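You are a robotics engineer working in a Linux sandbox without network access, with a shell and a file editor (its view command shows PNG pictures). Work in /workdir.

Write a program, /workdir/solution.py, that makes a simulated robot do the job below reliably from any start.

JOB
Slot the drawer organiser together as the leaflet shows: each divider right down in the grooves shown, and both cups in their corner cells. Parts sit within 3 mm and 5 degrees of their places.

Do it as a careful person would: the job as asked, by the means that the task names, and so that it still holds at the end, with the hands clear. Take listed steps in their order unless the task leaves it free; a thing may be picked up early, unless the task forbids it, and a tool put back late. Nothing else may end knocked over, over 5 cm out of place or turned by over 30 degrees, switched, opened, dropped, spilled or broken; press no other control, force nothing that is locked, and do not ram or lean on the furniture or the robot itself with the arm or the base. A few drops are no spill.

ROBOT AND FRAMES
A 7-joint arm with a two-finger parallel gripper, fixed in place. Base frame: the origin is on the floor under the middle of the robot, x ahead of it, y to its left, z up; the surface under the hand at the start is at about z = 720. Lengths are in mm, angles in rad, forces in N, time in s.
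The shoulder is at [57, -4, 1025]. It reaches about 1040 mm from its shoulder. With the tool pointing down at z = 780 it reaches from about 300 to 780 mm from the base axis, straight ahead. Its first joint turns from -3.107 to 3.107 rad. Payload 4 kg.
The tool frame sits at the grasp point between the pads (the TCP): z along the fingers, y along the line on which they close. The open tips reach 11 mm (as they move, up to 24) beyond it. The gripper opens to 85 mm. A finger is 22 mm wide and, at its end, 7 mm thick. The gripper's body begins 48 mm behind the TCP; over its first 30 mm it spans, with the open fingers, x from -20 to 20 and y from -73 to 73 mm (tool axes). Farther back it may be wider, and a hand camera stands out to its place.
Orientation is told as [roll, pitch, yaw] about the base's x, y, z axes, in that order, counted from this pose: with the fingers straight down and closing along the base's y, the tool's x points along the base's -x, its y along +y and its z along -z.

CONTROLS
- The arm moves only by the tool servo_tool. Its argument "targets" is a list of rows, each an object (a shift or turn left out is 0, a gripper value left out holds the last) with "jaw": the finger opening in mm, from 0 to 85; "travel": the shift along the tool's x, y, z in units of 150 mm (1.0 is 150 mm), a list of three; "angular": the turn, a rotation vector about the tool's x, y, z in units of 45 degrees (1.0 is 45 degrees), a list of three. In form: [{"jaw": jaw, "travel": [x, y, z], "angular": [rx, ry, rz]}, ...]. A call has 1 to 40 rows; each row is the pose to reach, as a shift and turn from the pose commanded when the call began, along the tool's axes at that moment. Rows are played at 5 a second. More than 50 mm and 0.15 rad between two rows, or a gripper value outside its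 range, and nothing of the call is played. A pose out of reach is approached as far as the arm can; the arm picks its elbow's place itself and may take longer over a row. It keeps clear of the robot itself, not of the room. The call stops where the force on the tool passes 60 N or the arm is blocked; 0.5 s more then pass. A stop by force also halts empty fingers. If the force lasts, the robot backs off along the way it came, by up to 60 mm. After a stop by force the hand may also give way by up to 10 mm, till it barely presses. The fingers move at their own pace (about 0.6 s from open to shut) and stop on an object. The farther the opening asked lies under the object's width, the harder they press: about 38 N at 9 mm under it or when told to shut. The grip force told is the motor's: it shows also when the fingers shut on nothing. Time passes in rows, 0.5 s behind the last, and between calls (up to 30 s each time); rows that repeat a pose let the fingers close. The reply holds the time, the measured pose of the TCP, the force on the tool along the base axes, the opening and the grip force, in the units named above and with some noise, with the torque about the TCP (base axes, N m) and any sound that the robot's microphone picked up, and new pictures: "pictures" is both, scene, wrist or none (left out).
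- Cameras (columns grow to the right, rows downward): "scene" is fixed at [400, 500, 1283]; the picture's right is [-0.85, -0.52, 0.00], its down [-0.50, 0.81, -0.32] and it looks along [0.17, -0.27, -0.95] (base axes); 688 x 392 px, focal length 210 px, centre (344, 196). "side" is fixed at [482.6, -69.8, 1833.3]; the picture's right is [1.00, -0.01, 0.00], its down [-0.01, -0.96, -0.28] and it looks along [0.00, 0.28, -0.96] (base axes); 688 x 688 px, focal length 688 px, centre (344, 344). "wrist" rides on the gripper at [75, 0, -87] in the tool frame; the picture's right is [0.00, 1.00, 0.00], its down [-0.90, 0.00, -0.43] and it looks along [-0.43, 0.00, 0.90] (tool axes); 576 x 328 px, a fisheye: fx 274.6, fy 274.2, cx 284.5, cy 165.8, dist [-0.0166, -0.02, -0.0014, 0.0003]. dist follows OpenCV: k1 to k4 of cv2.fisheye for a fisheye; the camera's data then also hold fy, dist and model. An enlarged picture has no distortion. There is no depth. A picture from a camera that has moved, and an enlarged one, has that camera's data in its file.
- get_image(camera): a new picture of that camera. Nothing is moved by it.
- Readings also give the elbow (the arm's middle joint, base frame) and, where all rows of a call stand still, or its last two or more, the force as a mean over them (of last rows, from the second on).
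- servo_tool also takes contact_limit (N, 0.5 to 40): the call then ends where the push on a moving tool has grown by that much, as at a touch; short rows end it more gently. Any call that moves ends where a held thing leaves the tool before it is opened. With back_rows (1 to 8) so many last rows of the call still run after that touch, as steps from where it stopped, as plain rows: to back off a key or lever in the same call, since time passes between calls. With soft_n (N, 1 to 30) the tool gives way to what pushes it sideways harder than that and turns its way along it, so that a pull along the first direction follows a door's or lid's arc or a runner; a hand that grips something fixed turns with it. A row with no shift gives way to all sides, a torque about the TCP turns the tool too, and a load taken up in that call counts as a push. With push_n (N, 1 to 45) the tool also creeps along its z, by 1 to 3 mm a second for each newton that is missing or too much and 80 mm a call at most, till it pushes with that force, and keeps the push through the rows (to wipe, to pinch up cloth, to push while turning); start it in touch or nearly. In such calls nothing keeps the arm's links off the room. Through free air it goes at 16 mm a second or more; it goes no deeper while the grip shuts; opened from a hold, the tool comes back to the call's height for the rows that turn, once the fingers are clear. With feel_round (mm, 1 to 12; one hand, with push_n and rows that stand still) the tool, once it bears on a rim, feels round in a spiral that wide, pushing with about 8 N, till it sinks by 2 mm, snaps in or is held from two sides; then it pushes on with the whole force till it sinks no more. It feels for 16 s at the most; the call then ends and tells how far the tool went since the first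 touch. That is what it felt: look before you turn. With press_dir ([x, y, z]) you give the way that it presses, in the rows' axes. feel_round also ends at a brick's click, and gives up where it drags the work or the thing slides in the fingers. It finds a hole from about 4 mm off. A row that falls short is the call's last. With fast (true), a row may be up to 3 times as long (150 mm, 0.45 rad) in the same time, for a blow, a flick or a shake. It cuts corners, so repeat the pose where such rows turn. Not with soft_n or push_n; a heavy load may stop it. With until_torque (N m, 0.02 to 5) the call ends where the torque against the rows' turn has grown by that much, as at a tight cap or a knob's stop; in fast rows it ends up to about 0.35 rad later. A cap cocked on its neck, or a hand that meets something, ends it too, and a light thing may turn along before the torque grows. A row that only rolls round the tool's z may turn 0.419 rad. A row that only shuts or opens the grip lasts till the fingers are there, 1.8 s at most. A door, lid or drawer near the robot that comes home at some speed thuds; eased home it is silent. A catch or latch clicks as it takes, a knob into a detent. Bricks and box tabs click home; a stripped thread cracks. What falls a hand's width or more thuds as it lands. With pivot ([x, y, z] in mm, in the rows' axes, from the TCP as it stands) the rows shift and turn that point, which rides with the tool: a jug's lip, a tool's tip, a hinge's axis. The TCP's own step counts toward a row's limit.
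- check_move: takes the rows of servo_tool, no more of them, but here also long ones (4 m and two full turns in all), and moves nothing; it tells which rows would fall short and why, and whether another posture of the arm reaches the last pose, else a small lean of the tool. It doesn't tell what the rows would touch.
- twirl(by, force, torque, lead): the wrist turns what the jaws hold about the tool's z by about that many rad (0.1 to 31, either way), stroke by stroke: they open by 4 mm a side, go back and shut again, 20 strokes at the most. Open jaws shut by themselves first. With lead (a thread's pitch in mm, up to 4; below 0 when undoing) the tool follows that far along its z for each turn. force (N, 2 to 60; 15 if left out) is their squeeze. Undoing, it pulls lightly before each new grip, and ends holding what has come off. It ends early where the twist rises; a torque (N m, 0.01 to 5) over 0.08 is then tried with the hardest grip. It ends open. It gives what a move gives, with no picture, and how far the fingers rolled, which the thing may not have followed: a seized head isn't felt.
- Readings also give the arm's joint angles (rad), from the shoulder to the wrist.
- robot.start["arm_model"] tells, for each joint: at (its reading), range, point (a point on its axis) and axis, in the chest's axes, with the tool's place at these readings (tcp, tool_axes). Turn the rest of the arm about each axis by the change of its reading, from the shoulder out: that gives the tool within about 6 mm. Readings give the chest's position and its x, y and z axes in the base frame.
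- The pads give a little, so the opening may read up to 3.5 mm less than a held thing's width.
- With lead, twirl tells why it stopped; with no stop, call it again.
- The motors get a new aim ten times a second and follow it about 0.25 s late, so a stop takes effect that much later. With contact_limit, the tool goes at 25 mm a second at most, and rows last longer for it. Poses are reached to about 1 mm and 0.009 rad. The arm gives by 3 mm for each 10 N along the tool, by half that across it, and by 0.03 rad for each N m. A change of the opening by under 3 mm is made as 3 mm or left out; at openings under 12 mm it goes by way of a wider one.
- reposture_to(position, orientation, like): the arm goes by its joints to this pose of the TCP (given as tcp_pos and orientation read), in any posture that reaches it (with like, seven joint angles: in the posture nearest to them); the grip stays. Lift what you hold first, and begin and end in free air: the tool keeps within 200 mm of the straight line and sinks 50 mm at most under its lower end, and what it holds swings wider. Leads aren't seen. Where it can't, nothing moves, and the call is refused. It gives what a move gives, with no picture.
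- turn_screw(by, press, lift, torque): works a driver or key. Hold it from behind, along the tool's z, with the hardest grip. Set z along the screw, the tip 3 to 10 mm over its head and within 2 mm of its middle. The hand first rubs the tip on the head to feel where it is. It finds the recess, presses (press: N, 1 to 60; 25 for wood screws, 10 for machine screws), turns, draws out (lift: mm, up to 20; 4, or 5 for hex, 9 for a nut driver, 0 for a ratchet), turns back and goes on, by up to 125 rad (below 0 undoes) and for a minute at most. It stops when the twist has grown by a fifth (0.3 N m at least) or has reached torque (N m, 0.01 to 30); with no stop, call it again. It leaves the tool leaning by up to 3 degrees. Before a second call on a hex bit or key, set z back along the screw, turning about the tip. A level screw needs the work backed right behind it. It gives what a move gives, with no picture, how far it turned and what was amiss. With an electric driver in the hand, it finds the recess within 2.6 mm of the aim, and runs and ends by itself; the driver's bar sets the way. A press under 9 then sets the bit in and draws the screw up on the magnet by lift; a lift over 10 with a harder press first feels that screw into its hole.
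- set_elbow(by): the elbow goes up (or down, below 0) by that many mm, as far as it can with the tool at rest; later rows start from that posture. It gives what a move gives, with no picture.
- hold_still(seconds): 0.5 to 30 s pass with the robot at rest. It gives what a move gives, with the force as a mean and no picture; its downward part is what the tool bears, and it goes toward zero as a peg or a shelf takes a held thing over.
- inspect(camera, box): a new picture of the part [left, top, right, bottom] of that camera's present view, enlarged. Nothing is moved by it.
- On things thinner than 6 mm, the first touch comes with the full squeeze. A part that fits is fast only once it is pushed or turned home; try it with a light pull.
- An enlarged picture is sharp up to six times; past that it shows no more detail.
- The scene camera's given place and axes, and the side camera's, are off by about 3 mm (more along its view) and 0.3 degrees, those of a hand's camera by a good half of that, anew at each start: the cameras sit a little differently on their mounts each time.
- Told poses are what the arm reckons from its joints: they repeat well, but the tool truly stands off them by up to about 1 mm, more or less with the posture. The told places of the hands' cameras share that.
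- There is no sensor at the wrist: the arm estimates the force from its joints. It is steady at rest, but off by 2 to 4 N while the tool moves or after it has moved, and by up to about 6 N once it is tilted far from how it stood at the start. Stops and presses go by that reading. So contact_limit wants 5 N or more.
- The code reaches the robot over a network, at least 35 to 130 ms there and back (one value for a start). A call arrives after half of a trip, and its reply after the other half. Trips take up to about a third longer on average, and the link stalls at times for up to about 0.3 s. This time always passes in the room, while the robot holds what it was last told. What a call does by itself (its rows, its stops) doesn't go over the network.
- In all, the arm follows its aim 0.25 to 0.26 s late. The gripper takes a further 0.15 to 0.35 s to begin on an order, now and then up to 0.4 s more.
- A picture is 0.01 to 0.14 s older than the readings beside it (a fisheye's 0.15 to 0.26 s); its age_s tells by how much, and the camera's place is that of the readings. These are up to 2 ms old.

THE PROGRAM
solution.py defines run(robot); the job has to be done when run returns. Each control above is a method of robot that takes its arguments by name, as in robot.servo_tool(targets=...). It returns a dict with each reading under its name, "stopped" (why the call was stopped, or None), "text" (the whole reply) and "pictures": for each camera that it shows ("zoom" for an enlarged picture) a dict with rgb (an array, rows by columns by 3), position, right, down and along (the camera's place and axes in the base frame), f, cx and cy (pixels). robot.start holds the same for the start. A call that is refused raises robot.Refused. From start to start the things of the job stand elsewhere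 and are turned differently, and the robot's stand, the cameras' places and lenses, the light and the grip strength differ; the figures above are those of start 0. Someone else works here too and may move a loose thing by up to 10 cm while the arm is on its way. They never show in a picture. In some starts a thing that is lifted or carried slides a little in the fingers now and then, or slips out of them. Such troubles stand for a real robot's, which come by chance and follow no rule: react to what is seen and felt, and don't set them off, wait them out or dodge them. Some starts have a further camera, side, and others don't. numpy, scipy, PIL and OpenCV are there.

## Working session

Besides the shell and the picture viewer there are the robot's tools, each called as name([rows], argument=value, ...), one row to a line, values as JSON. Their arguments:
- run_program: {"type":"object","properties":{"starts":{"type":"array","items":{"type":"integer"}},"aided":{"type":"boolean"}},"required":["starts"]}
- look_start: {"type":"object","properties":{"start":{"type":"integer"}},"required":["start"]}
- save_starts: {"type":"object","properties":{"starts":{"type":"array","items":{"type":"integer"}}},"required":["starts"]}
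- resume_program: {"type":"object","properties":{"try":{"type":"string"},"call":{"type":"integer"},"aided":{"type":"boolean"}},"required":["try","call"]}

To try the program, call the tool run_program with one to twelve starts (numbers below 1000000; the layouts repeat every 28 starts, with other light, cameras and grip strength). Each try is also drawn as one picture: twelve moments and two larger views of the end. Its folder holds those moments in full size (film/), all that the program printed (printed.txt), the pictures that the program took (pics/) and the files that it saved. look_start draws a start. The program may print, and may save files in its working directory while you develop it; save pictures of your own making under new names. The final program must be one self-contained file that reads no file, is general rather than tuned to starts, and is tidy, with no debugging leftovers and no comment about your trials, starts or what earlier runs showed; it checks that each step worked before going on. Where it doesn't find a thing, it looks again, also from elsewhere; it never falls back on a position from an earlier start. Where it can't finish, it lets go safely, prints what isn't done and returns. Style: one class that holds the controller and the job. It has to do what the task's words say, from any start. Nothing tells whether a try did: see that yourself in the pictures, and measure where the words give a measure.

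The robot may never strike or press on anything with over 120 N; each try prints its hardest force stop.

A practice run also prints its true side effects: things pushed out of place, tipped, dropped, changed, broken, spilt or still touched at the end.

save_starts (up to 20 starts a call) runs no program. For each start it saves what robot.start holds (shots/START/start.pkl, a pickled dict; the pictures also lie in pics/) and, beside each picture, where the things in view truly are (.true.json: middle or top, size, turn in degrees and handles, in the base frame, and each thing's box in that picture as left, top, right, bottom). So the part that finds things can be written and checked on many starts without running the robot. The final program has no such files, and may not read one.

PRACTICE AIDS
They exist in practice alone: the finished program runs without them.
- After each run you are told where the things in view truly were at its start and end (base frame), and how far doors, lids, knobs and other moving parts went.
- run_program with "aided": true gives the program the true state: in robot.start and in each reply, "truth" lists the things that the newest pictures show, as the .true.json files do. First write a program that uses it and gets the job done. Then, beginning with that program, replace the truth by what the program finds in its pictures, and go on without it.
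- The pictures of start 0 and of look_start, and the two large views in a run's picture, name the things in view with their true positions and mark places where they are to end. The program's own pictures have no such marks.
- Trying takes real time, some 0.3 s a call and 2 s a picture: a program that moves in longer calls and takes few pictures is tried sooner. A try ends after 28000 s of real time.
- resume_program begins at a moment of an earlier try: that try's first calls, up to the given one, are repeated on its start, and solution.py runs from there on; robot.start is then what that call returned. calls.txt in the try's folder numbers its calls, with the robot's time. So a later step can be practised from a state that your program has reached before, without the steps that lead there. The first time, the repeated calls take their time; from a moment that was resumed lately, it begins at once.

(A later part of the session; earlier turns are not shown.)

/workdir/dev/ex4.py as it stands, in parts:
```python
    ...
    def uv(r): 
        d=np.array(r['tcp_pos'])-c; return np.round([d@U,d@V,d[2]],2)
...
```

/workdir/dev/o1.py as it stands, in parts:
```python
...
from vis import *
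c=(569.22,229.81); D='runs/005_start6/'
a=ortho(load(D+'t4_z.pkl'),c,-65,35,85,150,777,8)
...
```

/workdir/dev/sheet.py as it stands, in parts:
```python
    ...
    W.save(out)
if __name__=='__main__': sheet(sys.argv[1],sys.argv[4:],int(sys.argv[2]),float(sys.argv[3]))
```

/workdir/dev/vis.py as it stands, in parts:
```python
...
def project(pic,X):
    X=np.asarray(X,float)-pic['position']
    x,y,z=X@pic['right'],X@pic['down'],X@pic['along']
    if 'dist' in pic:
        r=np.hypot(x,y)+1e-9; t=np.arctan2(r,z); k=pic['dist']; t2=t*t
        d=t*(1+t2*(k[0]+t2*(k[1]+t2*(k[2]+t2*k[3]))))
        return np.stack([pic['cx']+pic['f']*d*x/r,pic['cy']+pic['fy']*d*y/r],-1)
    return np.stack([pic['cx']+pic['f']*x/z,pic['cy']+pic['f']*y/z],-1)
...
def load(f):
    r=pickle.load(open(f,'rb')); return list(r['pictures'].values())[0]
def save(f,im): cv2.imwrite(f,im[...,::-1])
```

run_program(starts=[6], aided=true)

```text
start 6: the program ran to its end; ended at 114 s after 110 calls; force stops 0; side effects: organiser rail1 is still touched; picture: runs/007_start6/film.png
truly, at the start (base frame, mm): long divider middle [474.0, 135.0, 752.0], turned -45.0 degrees; cross divider middle [408.0, 391.0, 752.0], turned -45.0 degrees; square cup middle [355.0, 554.0, 759.0], turned 26.0 degrees; long divider middle [664.0, 324.0, 752.0], turned -45.0 degrees; cross divider middle [730.0, 68.0, 752.0], turned -45.0 degrees; square cup middle [933.0, -4.0, 752.0], turned 126.0 degrees; short divider middle [414.0, 470.0, 752.0], turned -45.0 degrees; short divider middle [332.0, 389.0, 752.0], turned -45.0 degrees; short divider middle [810.0, 74.0, 752.0], turned -45.0 degrees; short divider middle [728.0, -7.0, 752.0], turned -45.0 degrees; short divider middle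 [767.0, -46.0, 752.0], turned -45.0 degrees
truly, at the end (base frame, mm): long divider middle [546.0, 206.0, 802.0], turned -45.0 degrees; cross divider middle [408.0, 391.0, 752.0], turned -45.0 degrees; square cup middle [355.0, 554.0, 759.0], turned 26.0 degrees; long divider middle [664.0, 324.0, 752.0], turned -45.0 degrees; cross divider middle [730.0, 68.0, 752.0], turned -45.0 degrees; square cup middle [934.0, -4.0, 752.0], turned 126.0 degrees; short divider middle [414.0, 470.0, 752.0], turned -45.0 degrees; short divider middle [332.0, 389.0, 752.0], turned -45.0 degrees; short divider middle [810.0, 74.0, 752.0], turned -45.0 degrees; short divider middle [728.0, -7.0, 752.0], turned -45.0 degrees; short divider middle [767.0, -46.0, 752.0], turned -45.0 degrees; bamboo drawer tray middle [569.0, 230.0, 754.0], turned -45.0 degrees; organiser kit board middle [569.0, 230.0, 732.0], turned -45.0 degrees; organiser leaflet middle [764.0, 474.0, 853.0], turned -36.0 degrees
e+02] [0.003, 0.0, -0.784] [-0.2, 1.5, -0.6] [-0.03, 0.04, 0.03] None
# 0 -1 0 [-4.300e-01 -3.396e+01  8.240e+02] [-4.300e-01 -3.354e+01  8.120e+02] [0.003, -0.002, -0.784] [-0.3, 0.7, -1.1] [-0.07, -0.2, -0.1] None
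# 0 -1.5 0 [ -0.86 -34.67 824.3 ] [-5.000e-01 -3.389e+01  8.121e+02] [0.0, -0.007, -0.783] [1.8, 0.3, 0.2] [0.0, -0.08, 0.03] None
# 0 -2 0 [-5.700e-01 -3.481e+01  8.239e+02] [-8.000e-02 -3.460e+01  8.119e+02] [-0.002, -0.007, -0.787] [-0.1, -0.2, 0.2] [-0.02, -0.16, -0.09] None
# 0.5 0 0 [ 5.600e-01 -3.311e+01  8.236e+02] [ 3.500e-01 -3.318e+01  8.122e+02] [0.002, 0.0, -0.78] [-0.3, 0.3, 0.4] [0.04, 0.05, -0.09] None
# 1 0 0 [ 7.000e-01 -3.340e+01  8.239e+02] [ 4.200e-01 -3.255e+01  8.123e+02] [0.002, 0.0, -0.78] [-0.4, 1.0, -0.9] [-0.07, -0.06, -0.12] None
# 1.5 0 0 [  0.91 -33.04 823.6 ] [ 5.600e-01 -3.326e+01  8.124e+02] [0.002, 0.002, -0.782] [-0.2, 1.6, -1.1] [-0.2, -0.07, -0.03] None
# -0.5 0 0 [-6.400e-01 -3.333e+01  8.241e+02] [-7.100e-01 -3.326e+01  8.117e+02] [0.002, 0.003, -0.78] [0.5, 0.6, -1.0] [-0.09, 0.09, -0.08] None
# -1 0 0 [-7.800e-01 -3.318e+01  8.240e+02] [ -0.86 -32.97 811.7 ] [0.002, 0.003, -0.78] [0.9, -1.1, -0.7] [0.12, 0.15, -0.14] None
# -1.5 0 0 [ -1.07 -32.9  824.8 ] [ -1.07 -32.62 813.  ] [-0.002, 0.005, -0.784] [2.5, -2.3, 0.3] [0.22, 0.2, -0.01] None
# 0 0 0.004 [-4.300e-01 -3.269e+01  8.236e+02] [-3.600e-01 -3.333e+01  8.118e+02] [-0.002, 0.002, -0.784] [0.2, 0.1, 0.4] [-0.03, -0.12, -0.05] None
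# 0 0 0.008 [-4.300e-01 -3.326e+01  8.242e+02] [-3.600e-01 -3.318e+01  8.124e+02] [-0.002, 0.003, -0.777] [0.0, 0.8, -0.5] [-0.09, 0.1, -0.18] None
# 0 0 -0.004 [-8.000e-02 -3.361e+01  8.246e+02] [-5.000e-01 -3.290e+01  8.117e+02] [-0.002, 0.001, -0.789] [-0.5, 0.7, -0.9] [-0.13, -0.04, -0.22] None
# 0 0 -0.008 [-2.200e-01 -3.304e+01  8.239e+02] [-2.200e-01 -3.290e+01  8.122e+02] [-0.002, 0.001, -0.789] [-1.3, 0.5, -0.5] [-0.03, -0.17, 0.01] None
# 0 0 0 [-5.700e-01 -3.311e+01  8.238e+02] [-5.700e-01 -3.283e+01  8.122e+02] [-0.003, 0.001, -0.789] [-0.7, 0.8, -2.2] [-0.16, -0.07, -0.01] None
[{'name': 'long divider', 'centre': [546.0, 206.0, 802.0], 'size': [345.0, 10.0, 40.0], 'yaw': -45.0, 'tilt': 2, 'foot_top_z': [777.0, 827.0]}, {'name': 'long divider', 'centre': [664.0, 324.0, 752.0], 'size': [345.0, 10.0, 40.0], 'yaw': -45.0, 'tilt': 0, 'foot_top_z': [732.0, 772.0]}, {'name': 'bamboo drawer tray', 'centre': [569.0, 230.0, 754.0], 'size': [360.0, 208.0, 45.0], 'yaw': -45.0, 'tilt': 0, 'foot_top_z': [732.0, 777.0]}]
```

```bash
cd /workdir; python3 - <<'E'
import re
for l in open('runs/007_start6/printed.txt'):
    if l[0]=='#': print(re.sub(r'-?\d\.\d+e[+-]\d+',lambda m:'%.2f'%float(m.group()),l).strip())
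E
```

```text
# 1 [-0.29 -33.11  823.80] [0.7057 0.7085 0.002 ] 0.7873780787851388
# 2 [-0.15 -32.97  823.50] [0.7058 0.7084 0.0016] 0.7872366565883806
# 3 [-0.22 -33.04  824.10] [0.7058 0.7084 0.0021] 0.7872366565883806
# 4 [-0.36 -33.33  824.30] [0.7058 0.7084 0.0015] 0.7872366565883806
# 3 [-0.22 -33.04  824.00] [0.7058 0.7084 0.0017] 0.7872366565883806
# 2 [-0.22 -32.90  823.90] [0.7058 0.7084 0.0017] 0.7872366565883806
# 1 [-0.64 -33.47  823.90] [0.7058 0.7084 0.0016] 0.7872366565883806
# 0 [-0.36 -33.47  824.00] [0.7058 0.7085 0.0016] 0.787307232703754
# 0 0 0 [-0.15 -33.11  824.30] [-0.57 -33.26  811.90] [0.004, 0.0, -0.786] [-0.6, 0.1, -1.7] [0.03, -0.12, -0.1] None
# 0 0.5 0 [-0.36 -33.04  823.90] [-0.29 -32.55  811.80] [0.002, 0.0, -0.784] [-0.4, 0.9, -0.7] [-0.13, 0.06, -0.1] None
# 0 1 0 [-0.08 -32.48  823.90] [-0.36 -32.34  812.00] [0.004, 0.0, -0.785] [-0.1, -0.6, -1.2] [0.06, 0.12, 0.01] None
# 0 1.5 0 [ 0.13 -31.70  823.50] [-0.71 -31.56  812.50] [0.002, -0.005, -0.784] [-0.4, 0.4, -0.5] [-0.22, -0.24, -0.02] None
# 0 2 0 [-0.01 -31.13  823.60] [-0.22 -31.06  812.30] [0.001, -0.004, -0.787] [-1.1, 0.6, -0.2] [-0.33, 0.04, -0.11] None
# 0 -0.5 0 [-0.08 -33.04  823.90] [-0.43 -33.26  812.50] [0.003, 0.0, -0.784] [-0.2, 1.5, -0.6] [-0.03, 0.04, 0.03] None
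# 0 -1 0 [-0.43 -33.96  824.00] [-0.43 -33.54  812.00] [0.003, -0.002, -0.784] [-0.3, 0.7, -1.1] [-0.07, -0.2, -0.1] None
# 0 -1.5 0 [ -0.86 -34.67 824.3 ] [-0.50 -33.89  812.10] [0.0, -0.007, -0.783] [1.8, 0.3, 0.2] [0.0, -0.08, 0.03] None
# 0 -2 0 [-0.57 -34.81  823.90] [-0.08 -34.60  811.90] [-0.002, -0.007, -0.787] [-0.1, -0.2, 0.2] [-0.02, -0.16, -0.09] None
# 0.5 0 0 [ 0.56 -33.11  823.60] [ 0.35 -33.18  812.20] [0.002, 0.0, -0.78] [-0.3, 0.3, 0.4] [0.04, 0.05, -0.09] None
# 1 0 0 [ 0.70 -33.40  823.90] [ 0.42 -32.55  812.30] [0.002, 0.0, -0.78] [-0.4, 1.0, -0.9] [-0.07, -0.06, -0.12] None
# 1.5 0 0 [  0.91 -33.04 823.6 ] [ 0.56 -33.26  812.40] [0.002, 0.002, -0.782] [-0.2, 1.6, -1.1] [-0.2, -0.07, -0.03] None
# -0.5 0 0 [-0.64 -33.33  824.10] [-0.71 -33.26  811.70] [0.002, 0.003, -0.78] [0.5, 0.6, -1.0] [-0.09, 0.09, -0.08] None
# -1 0 0 [-0.78 -33.18  824.00] [ -0.86 -32.97 811.7 ] [0.002, 0.003, -0.78] [0.9, -1.1, -0.7] [0.12, 0.15, -0.14] None
# -1.5 0 0 [ -1.07 -32.9  824.8 ] [ -1.07 -32.62 813.  ] [-0.002, 0.005, -0.784] [2.5, -2.3, 0.3] [0.22, 0.2, -0.01] None
# 0 0 0.004 [-0.43 -32.69  823.60] [-0.36 -33.33  811.80] [-0.002, 0.002, -0.784] [0.2, 0.1, 0.4] [-0.03, -0.12, -0.05] None
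# 0 0 0.008 [-0.43 -33.26  824.20] [-0.36 -33.18  812.40] [-0.002, 0.003, -0.777] [0.0, 0.8, -0.5] [-0.09, 0.1, -0.18] None
# 0 0 -0.004 [-0.08 -33.61  824.60] [-0.50 -32.90  811.70] [-0.002, 0.001, -0.789] [-0.5, 0.7, -0.9] [-0.13, -0.04, -0.22] None
# 0 0 -0.008 [-0.22 -33.04  823.90] [-0.22 -32.90  812.20] [-0.002, 0.001, -0.789] [-1.3, 0.5, -0.5] [-0.03, -0.17, 0.01] None
# 0 0 0 [-0.57 -33.11  823.80] [-0.57 -32.83  812.20] [-0.003, 0.001, -0.789] [-0.7, 0.8, -2.2] [-0.16, -0.07, -0.01] None
```

```bash
cd /workdir
cat > dev/geo.py <<'E'
import sys; sys.path.insert(0,'dev')
from vis import *
from scipy.spatial.transform import Rotation as Rot
from scipy.optimize import least_squares
import glob
def tray_boxes(p):
    L,W,Li,Wi,gd=p['L'],p['W'],p['Li'],p['Wi'],p['gd']
    B=[[-L,L,-W,W,-45,-40]]
    for s in(-1,1):
        B.append([-L,L,*sorted([s*W,s*(Wi+gd)]),-45,0]); B.append([*sorted([s*L,s*(Li+gd)]),-W,W,-45,0])
        e=[-Li-gd]+[x for k in range(5) for x in (p['g%d'%k]-p['ws' if k<3 else 'wc'],p['g%d'%k]+p['ws' if k<3 else 'wc'])]+[Li+gd]
        for a,b in zip(e[::2],e[1::2]): B.append([a,b,*sorted([s*Wi,s*(Wi+gd)]),-45,0])
        e=[-Wi-gd,-p['r']-p['wl'],-p['r']+p['wl'],p['r']-p['wl'],p['r']+p['wl'],Wi+gd]
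        for a,b in zip(e[::2],e[1::2]): B.append([*sorted([s*Li,s*(Li+gd)]),a,b,-45,0])
    return B
def long_boxes(p):
    h=p['lL']; t=p['lt']; c=p['lc']; B=[[-h,p['h3']-p['lwc'],-c,c,-40,0],[-h,h,-c,c,-40,-p['nd']]]
    e=[-h]+[x for k in range(5) for x in (p['h%d'%k]-p['lws' if k<3 else 'lwc'],p['h%d'%k]+p['lws' if k<3 else 'lwc'])]+[h]
    for a,b in zip(e[::2],e[1::2]): B.append([a,b,-t,t,-40,0])
    for k in (3,4): B.append([p['h%d'%k]-p['lwc'],p['h%d'%k]+p['lwc'],-t,t,-40,-p['nd']])
    return B
def cross_boxes(p):
    h=p['cL']; t=p['ct']; B=[[-t,t,-h,h,-p['cd'],0]]
    e=[-h,-p['cr']-p['cw'],-p['cr']+p['cw'],p['cr']-p['cw'],p['cr']+p['cw'],h]
    for a,b in zip(e[::2],e[1::2]): B.append([-t,t,a,b,-40,0])
    return B
def short_boxes(p): return [[-p['st'],p['st'],-p['sL'],p['sL'],-40,0]]
P0=dict(L=180,W=104,Li=170.3,Wi=93.8,gd=2.5,g0=-115.6,g1=-60.9,g2=-5.6,g3=52,g4=112,ws=3.6,wc=4.6,r=33.3,wl=5.6,lL=172.4,lt=5,lc=2.6,nd=20,lws=3.6,lwc=4.6,h0=-115.6,h1=-60.9,h2=-5.6,h3=52,h4=112,cL=96,ct=4,cd=20,cr=33.3,cw=5.6,st=3,sL=30)
places=[(tray_boxes,0,0,777),(long_boxes,0,-134,772),(long_boxes,0,134,772),(cross_boxes,-228,0,772),(cross_boxes,228,0,772)]+[(short_boxes,u,v,772) for u,v in[(-280,60),(-280,-54.5),(280,60),(280,-54.5),(335,-54.5)]]
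for i in range(1,len(places)): P0['du%d'%i]=0; P0['dv%d'%i]=0
def allboxes(p):
    out=[]
    for i,(f,u,v,z) in enumerate(places):
        b=np.array(f(p),float).reshape(-1,3,2)+np.array([u+p.get('du%d'%i,0),v+p.get('dv%d'%i,0),z])[:,None]; out.append(b)
    return np.concatenate(out)
def inside(B,X): return ((X[:,None,:]>B[None,:,:,0])&(X[:,None,:]<B[None,:,:,1])).all(2).any(1)
def samples(B,sp=1.5):
    I=[];F=[];A=[]
    for i,b in enumerate(B):
        for a in range(3):
            o=[k for k in range(3) if k!=a]; n=max(1,int((b[a,1]-b[a,0]-1.5)/sp)); L=b[a,1]-b[a,0]
            t=(0.75+(np.arange(n)+.5)/n*(L-1.5))/L
            for s0 in(0,1):
                for s1 in(0,1):
                    f=np.zeros((n,3)); f[:,a]=t; f[:,o[0]]=s0; f[:,o[1]]=s1
                    I+=[i]*n; F.append(f); A+=[a]*n
    I=np.array(I);F=np.concatenate(F);A=np.array(A); X=B[I,:,0]+F*(B[I,:,1]-B[I,:,0])
    E=np.eye(3); cnt=0
    for s0 in(-1,1):
        for s1 in(-1,1): cnt=cnt+inside(B,X+.05*(s0*E[(A+1)%3]+s1*E[(A+2)%3]))
    k=cnt==1
    return I[k],F[k],A[k]
def visible(B,X,C):
    d=C-X; d/=np.linalg.norm(d,axis=1)[:,None]; o=X+d*0.4
    t0=(B[None,:,:,0]-o[:,None])/d[:,None]; t1=(B[None,:,:,1]-o[:,None])/d[:,None]
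    lo=np.minimum(t0,t1).max(2); hi=np.maximum(t0,t1).min(2)
    return ~((hi>np.maximum(lo,0))).any(1)
c=np.array([569.22,229.81,0]); K=np.stack([U,V,Z],1)
def cam(pic,x):
    R=np.stack([pic['right'],pic['down'],pic['along']],1); R2=R@Rot.from_rotvec(x[3:6]*1e-3).as_matrix()
    q=dict(pic); q['position']=pic['position']+R@x[:3]; q['right'],q['down'],q['along']=R2.T
    return q
def match(pic,X,T,rng):
    q=project(pic,X); t=project(pic,X+T*.5)-q; t/=np.linalg.norm(t,axis=1)[:,None]; n=np.stack([-t[:,1],t[:,0]],1)
    s=np.arange(-rng-1,rng+1.01,.25); im=cv2.GaussianBlur(pic['rgb'].astype(np.float32),(0,0),.6)
    pr=0
    for a in(-1,0,1):
        g=(q[:,None]+s[None,:,None]*n[:,None]+a*t[:,None]).astype(np.float32); pr=pr+cv2.remap(im,g[...,0],g[...,1],cv2.INTER_CUBIC)/3
    g=np.linalg.norm(pr[:,4:]-pr[:,:-4],axis=2); s=s[2:-2]; k=g.argmax(1); ok=(k>0)&(k<len(s)-1); k=np.clip(k,1,len(s)-2); r=np.arange(len(k))
    a,b,d=g[r,k-1],g[r,k],g[r,k+1]; off=s[k]+.25*.5*(a-d)/(a-2*b+d-1e-9)
    H,W=im.shape[:2]; ok&=(b>8)&(q[:,0]>8)&(q[:,0]<W-8)&(q[:,1]>8)&(q[:,1]<H-8)
    return q+n*off[:,None],n,ok,np.minimum(b/25,1)
if __name__=='__main__':
    D='runs/005_start6/'; names=[n+'_z' for n in 't1 t2 t3 t4 t5 t6 t7 t8 s1 s2 s3 s4'.split()]+'t1 t2 t3 t4 t5 t6 t7 t8 s1 s2 s3 s4 o1'.split()
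    pics=[load(D+n+'.pkl') for n in names]; pi=list(range(12))+list(range(13))
    keys=list(P0); x=np.r_[[P0[k] for k in keys],np.zeros(6),np.zeros(4),np.zeros(6*13)]; x0=x.copy(); nk=len(keys)
    sig=np.r_[np.ones(nk)*1.,[2,2,2,4,4,4],[1,1,1,1],np.tile([.5,.5,.5,1,1,1],13)]
    for k in('L','W','lL','cL'): sig[keys.index(k)]=.15
    I,F,A=samples(allboxes(P0))
    def getcam(x,j):
        q=cam(cam(pics[j],x[nk:nk+6]),x[nk+10+6*pi[j]:nk+16+6*pi[j]]); o=x[nk+6:nk+8] if j<12 else x[nk+8:nk+10]
        q['cx']+=o[0]; q['cy']+=o[1]; return q
    def pts(x):
        B=allboxes(dict(zip(keys,x))); return B,B[I,:,0]+F*(B[I,:,1]-B[I,:,0])
    for it,rng in enumerate([5,4,3,2,2]):
        B,X=pts(x); M=[]
        for j in range(len(pics)):
            q=getcam(x,j); Xw=X@K.T+c; uv=project(q,Xw); H,W=q['rgb'].shape[:2]
            k=np.where((uv[:,0]>0)&(uv[:,0]<W)&(uv[:,1]>0)&(uv[:,1]<(H if j<12 else 195))&((Xw-q['position'])@q['along']>20)&(np.abs(uv[:,0]-W/2)<(300 if j<12 else 235)))[0]
            k=k[visible(B,X[k],(q['position']-c)@K)&((X[k,2]>745))]
            t,n,ok,w=match(q,Xw[k],K.T[A[k]],rng if j<12 else min(rng,max(1.5,rng-1))); M.append((k[ok],t[ok],n[ok],w[ok]*(1 if j<12 else .5)))
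        def res(x):
            Xw=pts(x)[1]@K.T+c
            return np.concatenate([((project(getcam(x,j),Xw[k])-t)*n).sum(1)*w for j,(k,t,n,w) in enumerate(M)]+[(x-x0)/sig*1.5])
        r=least_squares(res,x,loss='soft_l1',f_scale=.5,max_nfev=8); x=r.x; print(it,len(r.fun),np.median(np.abs(r.fun)))
    print({k:round(float(v),2) for k,v in zip(keys,x)}); print('mount',x[nk:nk+6].round(2),'pp',x[nk+6:nk+10].round(2)); print(x[nk+10:].reshape(-1,6).round(2))
E
time python3 dev/geo.py
python3 - <<'E'
import pickle,numpy as np
for s in range(28):
    d=pickle.load(open(f'/workdir/shots/{s}/start.pkl','rb')); w=d['pictures']['wrist']
    from scipy.spatial.transform import Rotation as Rot
    R=Rot.from_euler('xyz',d['orientation']).as_matrix()@np.diag([-1.,1,-1])
    print(s,d['orientation'],np.round(d['joint angles'],1),np.round(R.T@(w['position']-d['tcp_pos']),1),np.round(R.T@w['along'],3),w['f'],w['cx'],w['cy'],w['rgb'].shape[:2],d['pictures']['scene']['f'])
E
```

```text
0 18455 0.21818228850247287
1 18711 0.15526150344025658
2 18665 0.13153743604067608
3 18711 0.1268905821536055
4 18767 0.1253145734237166
{'L': 179.98, 'W': 103.9, 'Li': 170.25, 'Wi': 94.14, 'gd': 2.63, 'g0': -115.09, 'g1': -60.28, 'g2': -5.15, 'g3': 50.18, 'g4': 112.07, 'ws': 3.54, 'wc': 4.79, 'r': 33.03, 'wl': 5.66, 'lL': 172.5, 'lt': 4.86, 'lc': 2.55, 'nd': 20.21, 'lws': 3.58, 'lwc': 4.84, 'h0': -115.05, 'h1': -60.04, 'h2': -4.87, 'h3': 50.26, 'h4': 112.25, 'cL': 95.75, 'ct': 3.83, 'cd': 19.74, 'cr': 33.03, 'cw': 5.89, 'st': 2.85, 'sL': 29.72, 'du1': -0.13, 'dv1': -0.01, 'du2': -0.09, 'dv2': -0.0, 'du3': -0.02, 'dv3': -0.03, 'du4': 0.15, 'dv4': -0.2, 'du5': 0.08, 'dv5': -0.18, 'du6': 0.01, 'dv6': -0.43, 'du7': 0.27, 'dv7': -0.27, 'du8': 0.26, 'dv8': -0.65, 'du9': -0.39, 'dv9': -0.08}
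mount [ 0.06 -0.2   1.48 -2.48  1.52  0.37] pp [ 0.06  0.44 -0.5  -0.29]
[[ 0.06 -0.05 -0.06 -0.03 -1.48 -0.96]
 [-0.16 -0.03  0.06 -0.42  0.03 -0.  ]
 [-0.33 -0.18 -0.29 -0.06  1.12 -0.01]
 [-0.39 -0.24  0.61  0.04  0.14 -0.27]
 [ 0.1  -0.62  0.2  -0.03  0.19 -1.  ]
 [-0.21 -0.28 -0.24 -1.12 -1.54 -0.76]
 [-0.62  0.26  0.35  0.07 -0.05  0.36]
 [-0.64 -0.31  0.23 -0.38  0.    0.22]
 [ 0.89  0.86 -0.21  2.84  0.08  1.29]
 [ 1.64  0.77  0.43  0.28 -3.23 -0.74]
 [ 0.24  0.14 -0.08  0.27  2.24  0.28]
 [ 1.1   0.27 -0.16 -0.18  0.09  0.25]
 [ 0.12  0.07 -0.12  0.18 -0.04  0.83]]
0 [0.0, 0.0, 0.0] [-0.7  0.4 -1.3  1.5  0.4  1.5  2.6] [ 74.9   0.5 -88.1] [-0.432  0.     0.902] 274.6 284.5 165.8 (328, 576) 210.2
1 [0.0, -0.002, -0.002] [ 2.1 -0.7  1.4  1.5  0.7  1.7  2.5] [ 74.7   0.1 -87.8] [-0.431  0.     0.903] 274.6 284.5 165.8 (328, 576) 210.2
2 [0.0, 0.0, 0.0] [-0.6  0.5 -1.1  1.5  0.5  1.4  2.6] [ 75.2   0.1 -87.9] [-0.431 -0.001  0.902] 274.6 284.5 165.8 (328, 576) 255.9
3 [0.0, -0.002, 0.0] [-0.5  0.5 -1.2  1.5  0.4  1.5  2.5] [ 75.3   0.  -88. ] [-0.43  -0.     0.903] 274.6 284.5 165.8 (328, 576) 250.5
4 [0.0, 0.0, 0.0] [ 1.4  0.4 -0.1  1.5  0.   1.3  1.7] [ 75.1  -0.4 -87.9] [-0.429  0.     0.904] 274.6 284.5 165.8 (328, 576) 264.5
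5 [-0.002, 0.0, 0.002] [-0.8  0.5 -1.2  1.6  0.4  1.4  2.7] [ 75.3  -0.4 -87.9] [-0.43  -0.     0.903] 274.6 284.5 165.8 (328, 576) 210.2
6 [0.0, 0.0, 0.0] [ 1.1  0.3 -0.   1.4  0.   1.4  2. ] [ 74.9   0.3 -88. ] [-0.43   0.001  0.903] 274.6 284.5 165.8 (328, 576) 281.6
7 [0.0, 0.0, 0.0] [ 0.7  0.3 -0.1  1.6  0.   1.2  2.3] [ 75.4  -0.2 -87.8] [-0.43  -0.001  0.903] 274.6 284.5 165.8 (328, 576) 210.9
8 [0.0, -0.002, 0.0] [ 2.2 -0.8  1.5  1.6  0.8  1.6  2.4] [ 74.9  -0.3 -88.1] [-0.43  -0.001  0.903] 274.6 284.5 165.8 (328, 576) 297.2
9 [0.0, 0.0, 0.0] [ 0.1  0.5  0.7  1.4 -0.3  1.3 -2.5] [ 75.2   0.2 -87.7] [-0.431 -0.001  0.902] 274.6 284.5 165.8 (328, 576) 210.2
10 [0.002, 0.0, 0.002] [ 1.3  0.3 -0.   1.4  0.   1.5  1.8] [ 75.    0.1 -87.7] [-0.43  -0.001  0.903] 274.6 284.5 165.8 (328, 576) 221.0
11 [0.0, 0.0, 0.0] [ 1.1  0.3 -0.   1.5  0.   1.3  2. ] [ 75.5  -0.5 -88. ] [-0.43   0.002  0.903] 274.6 284.5 165.8 (328, 576) 286.8
12 [0.0, 0.0, -0.002] [ 0.   0.3 -0.6  1.5  0.2  1.4  2.5] [ 74.9   0.7 -87.6] [-0.43  -0.001  0.903] 274.6 284.5 165.8 (328, 576) 255.5
13 [0.002, 0.0, 0.0] [ 0.5  0.5 -0.2  1.3  0.1  1.3  2.4] [ 75.3  -0.1 -87.4] [-0.429 -0.001  0.903] 274.6 284.5 165.8 (328, 576) 257.5
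14 [-0.002, -0.002, 0.0] [-0.4  0.4 -0.8  1.6  0.3  1.3  2.7] [ 74.8  -0.6 -87.8] [-0.429 -0.     0.903] 274.6 284.5 165.8 (328, 576) 249.2
15 [0.002, -0.002, -0.002] [ 0.1  0.5  0.7  1.4 -0.3  1.4 -2.5] [ 75.1  -0.1 -87.7] [-0.431 -0.     0.902] 274.6 284.5 165.8 (328, 576) 244.4
16 [0.0, 0.0, 0.0] [ 0.9  0.3 -0.   1.4  0.   1.4  2.2] [ 75.4   0.1 -87.8] [-0.43  -0.001  0.903] 274.6 284.5 165.8 (328, 576) 320.8
17 [-0.002, -0.002, -0.001] [-0.5  0.4 -1.1  1.5  0.4  1.4  2.5] [ 75.1  -0.1 -88. ] [-0.428  0.003  0.904] 274.6 284.5 165.8 (328, 576) 262.6
18 [0.0, 0.0, 0.0] [ 0.6  0.3 -0.2  1.6  0.1  1.2  2.4] [ 75.6   0.1 -87.7] [-0.433  0.001  0.902] 274.6 284.5 165.8 (328, 576) 210.2
19 [0.0, 0.0, 0.0] [ 0.3  0.5  0.8  1.5 -0.4  1.3 -2.6] [ 75.1  -0.3 -87.6] [-0.431 -0.001  0.902] 274.6 284.5 165.8 (328, 576) 238.4
20 [-0.002, -0.002, -0.002] [ 2.1 -0.8  1.4  1.7  0.8  1.6  2.4] [ 75.2  -0.2 -87.9] [-0.429 -0.     0.903] 274.6 284.5 165.8 (328, 576) 210.2
21 [0.0, 0.0, 0.0] [ 0.3  0.3  0.6  1.6 -0.2  1.3 -2.8] [ 75.1   0.4 -87.9] [-0.431  0.     0.902] 274.6 284.5 165.8 (328, 576) 234.3
22 [0.0, 0.0, 0.0] [ 1.2  0.3 -0.1  1.5  0.   1.3  1.8] [ 74.9   0.3 -87.8] [-0.43   0.001  0.903] 274.6 284.5 165.8 (328, 576) 276.2
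23 [0.0, 0.0, -0.002] [ 0.4  0.5  0.7  1.5 -0.4  1.3 -2.8] [ 75.2  -0.4 -87.5] [-0.43   0.001  0.903] 274.6 284.5 165.8 (328, 576) 312.1
24 [0.0, 0.0, 0.0] [ 0.4  0.4 -0.3  1.4  0.1  1.4  2.5] [ 75.3  -0.3 -87.8] [-0.431  0.     0.902] 274.6 284.5 165.8 (328, 576) 255.4
25 [0.0, 0.0, 0.0] [ 0.   0.5  0.7  1.4 -0.3  1.3 -2.5] [ 75.2  -0.5 -87.8] [-0.431  0.001  0.902] 274.6 284.5 165.8 (328, 576) 287.8
26 [0.0, 0.0, 0.0] [-0.6  0.4 -1.1  1.5  0.4  1.4  2.6] [ 75.3   0.4 -87.9] [-0.43  -0.001  0.903] 274.6 284.5 165.8 (328, 576) 210.2
27 [0.0, 0.0, -0.002] [ 1.2  0.4 -0.   1.6  0.   1.2  1.9] [ 75.4  -0.1 -88. ] [-0.428 -0.001  0.904] 274.6 284.5 165.8 (328, 576) 210.2
real	0m19.322s
user	0m25.846s
sys	0m0.680s
```

```bash
cd /workdir
cat > dev/col.py <<'E'
import sys,json; sys.path.insert(0,'dev')
from vis import *
def centre(s):
    th=[x for x in json.load(open(f'shots/{s}/pics/000_side.true.json'))['things']+json.load(open(f'shots/{s}/pics/000_scene.true.json'))['things'] if 'cross' in x['name']]
    c=np.mean(list({tuple(x['centre']) for x in th}),0); u=round((c@U-40)/50)*50+40; v=round((c@V-15)/50)*50+15
    return u*U+v*V
if __name__=='__main__':
  for s in range(0,28):
    d=pickle.load(open(f'shots/{s}/start.pkl','rb')); c=centre(s); out='%2d'%s
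    for cam in['wrist','scene']:
        p=d['pictures'][cam]; im=p['rgb'].astype(np.float32)+4
        out+=' |'
        for name,pts in dict(floor=[(u,v,737) for u in range(-100,100,20) for v in(-30,0,30)],board=[(u*k,v,732) for u in(300,320,370) for v in(-120,-100,0,10) for k in(1,-1)],top=[(u,v,772) for u in(-228,228) for v in range(-80,80,10)],table=[(u,-175,720) for u in range(-300,400,30)]).items():
            X=np.array([c+u*U+v*V+z*Z for u,v,z in pts]); q=project(p,X).astype(int); ok=(q[:,0]>30)&(q[:,0]<im.shape[1]-30)&(q[:,1]>0)&(q[:,1]<(200 if cam=='wrist' else 392))
            if ok.sum()<3: out+=' %17s'%'-'; continue
            x=im[q[ok,1],q[ok,0]]; out+=' %s %3d %5.2f %5.2f'%(name[0],np.median(x[:,1]),np.median(np.log(x[:,0]/x[:,1])),np.median(np.log(x[:,2]/x[:,1])))
    print(out)
E
python3 dev/col.py;  python3 -c "
from PIL import Image
W=Image.new('RGB',(400*5,400*2))
for i,s in enumerate([0,2,3,4,5,24,25,26,27,1]):
    W.paste(Image.open(f'shots/{s}/pics/000_side.png').crop((0,0,688,688)).resize((400,400),Image.LANCZOS),(400*(i%5),400*(i//5)))
W.save('v/a.png')"
```

```text
 0 | f 152  0.19 -0.33 b 130  0.04 -0.24 t 119  0.29 -0.39 t 122  0.21 -0.29 | f 145  0.20 -0.39 b 125  0.01 -0.25 t 102  0.35 -0.45 t 124  0.20 -0.30
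 1 | f 164  0.15 -0.28 b 144 -0.02 -0.20 t 132  0.25 -0.34 t 149  0.14 -0.26 | f 122  0.12 -0.39 b 105 -0.10 -0.22 t  95  0.20 -0.36 t 104  0.11 -0.27
 2 | f 168  0.12 -0.26 b 141  0.00 -0.19 t 106  0.24 -0.38 t 144  0.13 -0.24 | f 178  0.14 -0.33 b 147 -0.02 -0.21 t 136  0.23 -0.34 t 151  0.15 -0.24
 3 | f 183  0.18 -0.35 b 144  0.03 -0.27 t 131  0.34 -0.47 t 149  0.19 -0.31 | f 145  0.17 -0.41 b 116 -0.02 -0.27 t 123  0.24 -0.35 t 123  0.17 -0.31
 4 |                 - b 149 -0.03 -0.21                 - t 161  0.11 -0.22 | f 141  0.17 -0.37 b 115 -0.02 -0.24 t 109  0.28 -0.37 t 120  0.17 -0.27
 5 | f 159  0.13 -0.25 b   4  0.00  0.00 t  96  0.27 -0.36 t 132  0.14 -0.22 | f 164  0.19 -0.37 b 145 -0.02 -0.20 t 120  0.32 -0.37 t 146  0.17 -0.25
 6 |                 - b 175 -0.01 -0.19 t 164  0.21 -0.33 t 168  0.11 -0.21 | f 186  0.11 -0.23 b 160 -0.03 -0.15 t 150  0.19 -0.25 t 161  0.12 -0.18
 7 | f 196  0.11 -0.30 b 156 -0.02 -0.23 t 158  0.19 -0.31 t 168  0.13 -0.26 | f 158  0.15 -0.41 b 134  0.00 -0.28 t 134  0.23 -0.38 t 140  0.15 -0.32
 8 | f 203  0.09 -0.21 b 166 -0.03 -0.18 t 161  0.19 -0.33 t 176  0.09 -0.22 | f 191  0.13 -0.32 b 155 -0.04 -0.21 t 155  0.23 -0.34 t 157  0.14 -0.24
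 9 | f 183  0.09 -0.28 b 158 -0.06 -0.19 t 158  0.17 -0.25 t 168  0.08 -0.22 | f 152  0.17 -0.39 b 125 -0.04 -0.24 t  63  0.46 -0.67 t 125  0.16 -0.29
10 |                 - b 165 -0.02 -0.16 t 158  0.19 -0.27 t 151  0.11 -0.19 | f 153  0.19 -0.38 b 132  0.01 -0.23 t 130  0.27 -0.35 t 129  0.19 -0.28
11 |                 - b 172  0.02 -0.25 t 156  0.30 -0.44 t 192  0.14 -0.26 | f 163  0.14 -0.34 b 139  0.01 -0.26 t  76  0.43 -0.65 t 144  0.15 -0.28
12 | f 144  0.16 -0.34 b 128  0.02 -0.22 t 119  0.26 -0.37 t 111  0.17 -0.27 | f 169  0.11 -0.18 b 130  0.00 -0.24 t  99  0.12 -0.27 t 128  0.17 -0.26
13 | f 164  0.17 -0.32 b 153 -0.01 -0.17 t 146  0.23 -0.27 t 164  0.14 -0.19 | f 164  0.11 -0.25 b 127 -0.07 -0.19 t  94  0.31 -0.39 t 131  0.12 -0.23
14 | f 179  0.15 -0.27 b 134  0.01 -0.23 t 118  0.31 -0.41 t 142  0.18 -0.28 | f 155  0.17 -0.36 b 122 -0.00 -0.24 t  89  0.18 -0.35 t 128  0.16 -0.28
15 | f 156  0.13 -0.22                 -                 - t 129  0.16 -0.25 | f 152  0.19 -0.42 b 122  0.01 -0.29 t 115  0.29 -0.43 t 121  0.20 -0.34
16 | f 174  0.11 -0.22 b 137 -0.05 -0.12 t 129  0.24 -0.28 t 138  0.11 -0.16 | f 143  0.24 -0.39 b 117  0.05 -0.23 t  70  0.37 -0.47 t 120  0.24 -0.27
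17 | f 151  0.12 -0.25 b 120 -0.04 -0.19 t 110  0.21 -0.32 t 120  0.12 -0.22 | f 147  0.13 -0.27 b 115 -0.05 -0.21 t 121  0.16 -0.21 t 116  0.14 -0.25
18 | f 180  0.14 -0.33 b 149 -0.01 -0.20 t 129  0.31 -0.46 t 162  0.13 -0.20 | f 156  0.15 -0.30 b 132 -0.02 -0.20 t  66  0.46 -0.63 t 141  0.14 -0.21
19 | f 192  0.17 -0.27                 -                 - t 165  0.19 -0.28 | f 147  0.16 -0.36 b 123  0.00 -0.25 t  44  0.56 -0.97 t 117  0.18 -0.29
20 | f 203  0.11 -0.23 b   8 -0.01 -0.26 t 145  0.21 -0.29 t 119  0.19 -0.34 | f 141  0.19 -0.47 b 117 -0.02 -0.27 t 104  0.31 -0.48 t 113  0.19 -0.34
21 | f 167  0.09 -0.26 b 124 -0.03 -0.21 t 113  0.23 -0.44 t 144  0.11 -0.23 | f 176  0.13 -0.38 b 145 -0.02 -0.27 t 128  0.21 -0.40 t 144  0.15 -0.31
22 |                 - b 139 -0.01 -0.23 t 131  0.26 -0.35 t 143  0.14 -0.25 | f 145  0.17 -0.40 b 124 -0.02 -0.26 t  85  0.22 -0.41 t 123  0.17 -0.30
23 | f 169  0.14 -0.32 b 150 -0.01 -0.20 t 138  0.24 -0.37 t 170  0.12 -0.22 | f 158  0.20 -0.39 b 126  0.02 -0.27 t 108  0.28 -0.39 t 131  0.20 -0.31
24 | f 147  0.11 -0.35 b 130 -0.08 -0.20 t 117  0.22 -0.38 t 141  0.07 -0.22 | f 168  0.10 -0.34 b 138 -0.09 -0.21 t 113  0.10 -0.37 t 146  0.09 -0.25
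25 | f 149  0.21 -0.47 b 142  0.02 -0.27 t 139  0.27 -0.41 t 137  0.19 -0.33 | f 143  0.17 -0.41 b 114 -0.02 -0.29 t  50  0.59 -1.07 t 117  0.16 -0.32
26 | f 160  0.13 -0.30 b 127 -0.01 -0.23 t 111  0.29 -0.42 t 128  0.15 -0.28 | f 147  0.18 -0.39 b 120 -0.01 -0.24 t 103  0.29 -0.43 t 120  0.18 -0.29
27 |                 - b 163 -0.02 -0.20 t 148  0.25 -0.33 t 159  0.13 -0.22 | f 147  0.18 -0.39 b 128 -0.00 -0.22 t 107  0.16 -0.34 t 132  0.17 -0.28
```

View /workdir/v/a.png

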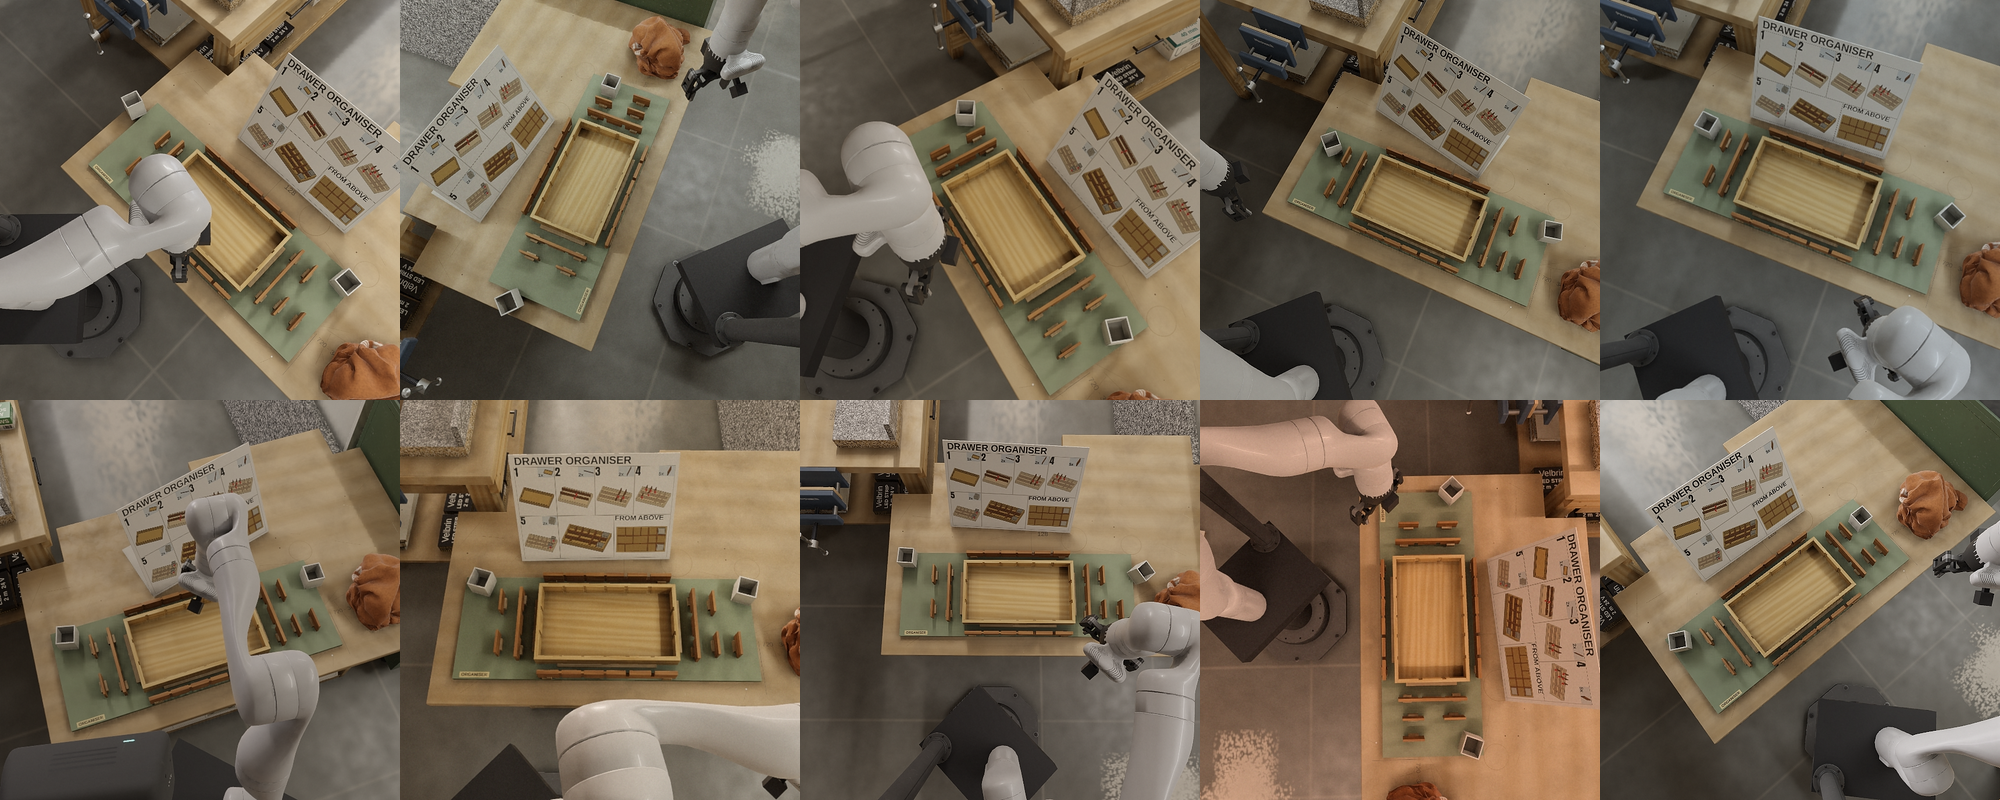

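```bash
cd /workdir; cat > dev/hand.py <<'E'
import sys; sys.path.insert(0,'dev')
from vis import *
from scipy.spatial.transform import Rotation as Rot
ims=[]
for s in (2,3,5,8,7,13,17,24):
    d=pickle.load(open(f'shots/{s}/start.pkl','rb')); p=d['pictures']['scene']; R=Rot.from_euler('xyz',d['orientation']).as_matrix()@np.diag([-1.,1,-1])
    x=np.arange(-160,160,.8); z=np.arange(-300,50,.8)
    X=np.array(d['tcp_pos'])+x[None,:,None]*R[:,0]+z[:,None,None]*R[:,2]
    q=project(p,X).astype(np.float32); im=cv2.remap(p['rgb'],q[...,0],q[...,1],cv2.INTER_CUBIC)
    for k in range(-150,160,50): cv2.line(im,(int((k+160)/.8),0),(int((k+160)/.8),500),(0,0,255),1)
    for k in range(-300,50,50): cv2.line(im,(0,int((k+300)/.8)),(500,int((k+300)/.8)),(0,0,255),1)
    print(s,(R.T@(p['position']-d['tcp_pos'])).round())
    ims.append(im)
save('v/a.png',np.vstack([np.hstack(ims[:4]),np.hstack(ims[4:])]))
E
python3 dev/hand.py
```

```text
2 [ 442.  450. -400.]
3 [ 228.  400. -355.]
5 [ 238.  504. -415.]
8 [ 249.  509. -408.]
7 [ -51.  352. -430.]
13 [ 245. -780. -426.]
17 [ 223. -619. -380.]
24 [  31.  391. -377.]
```

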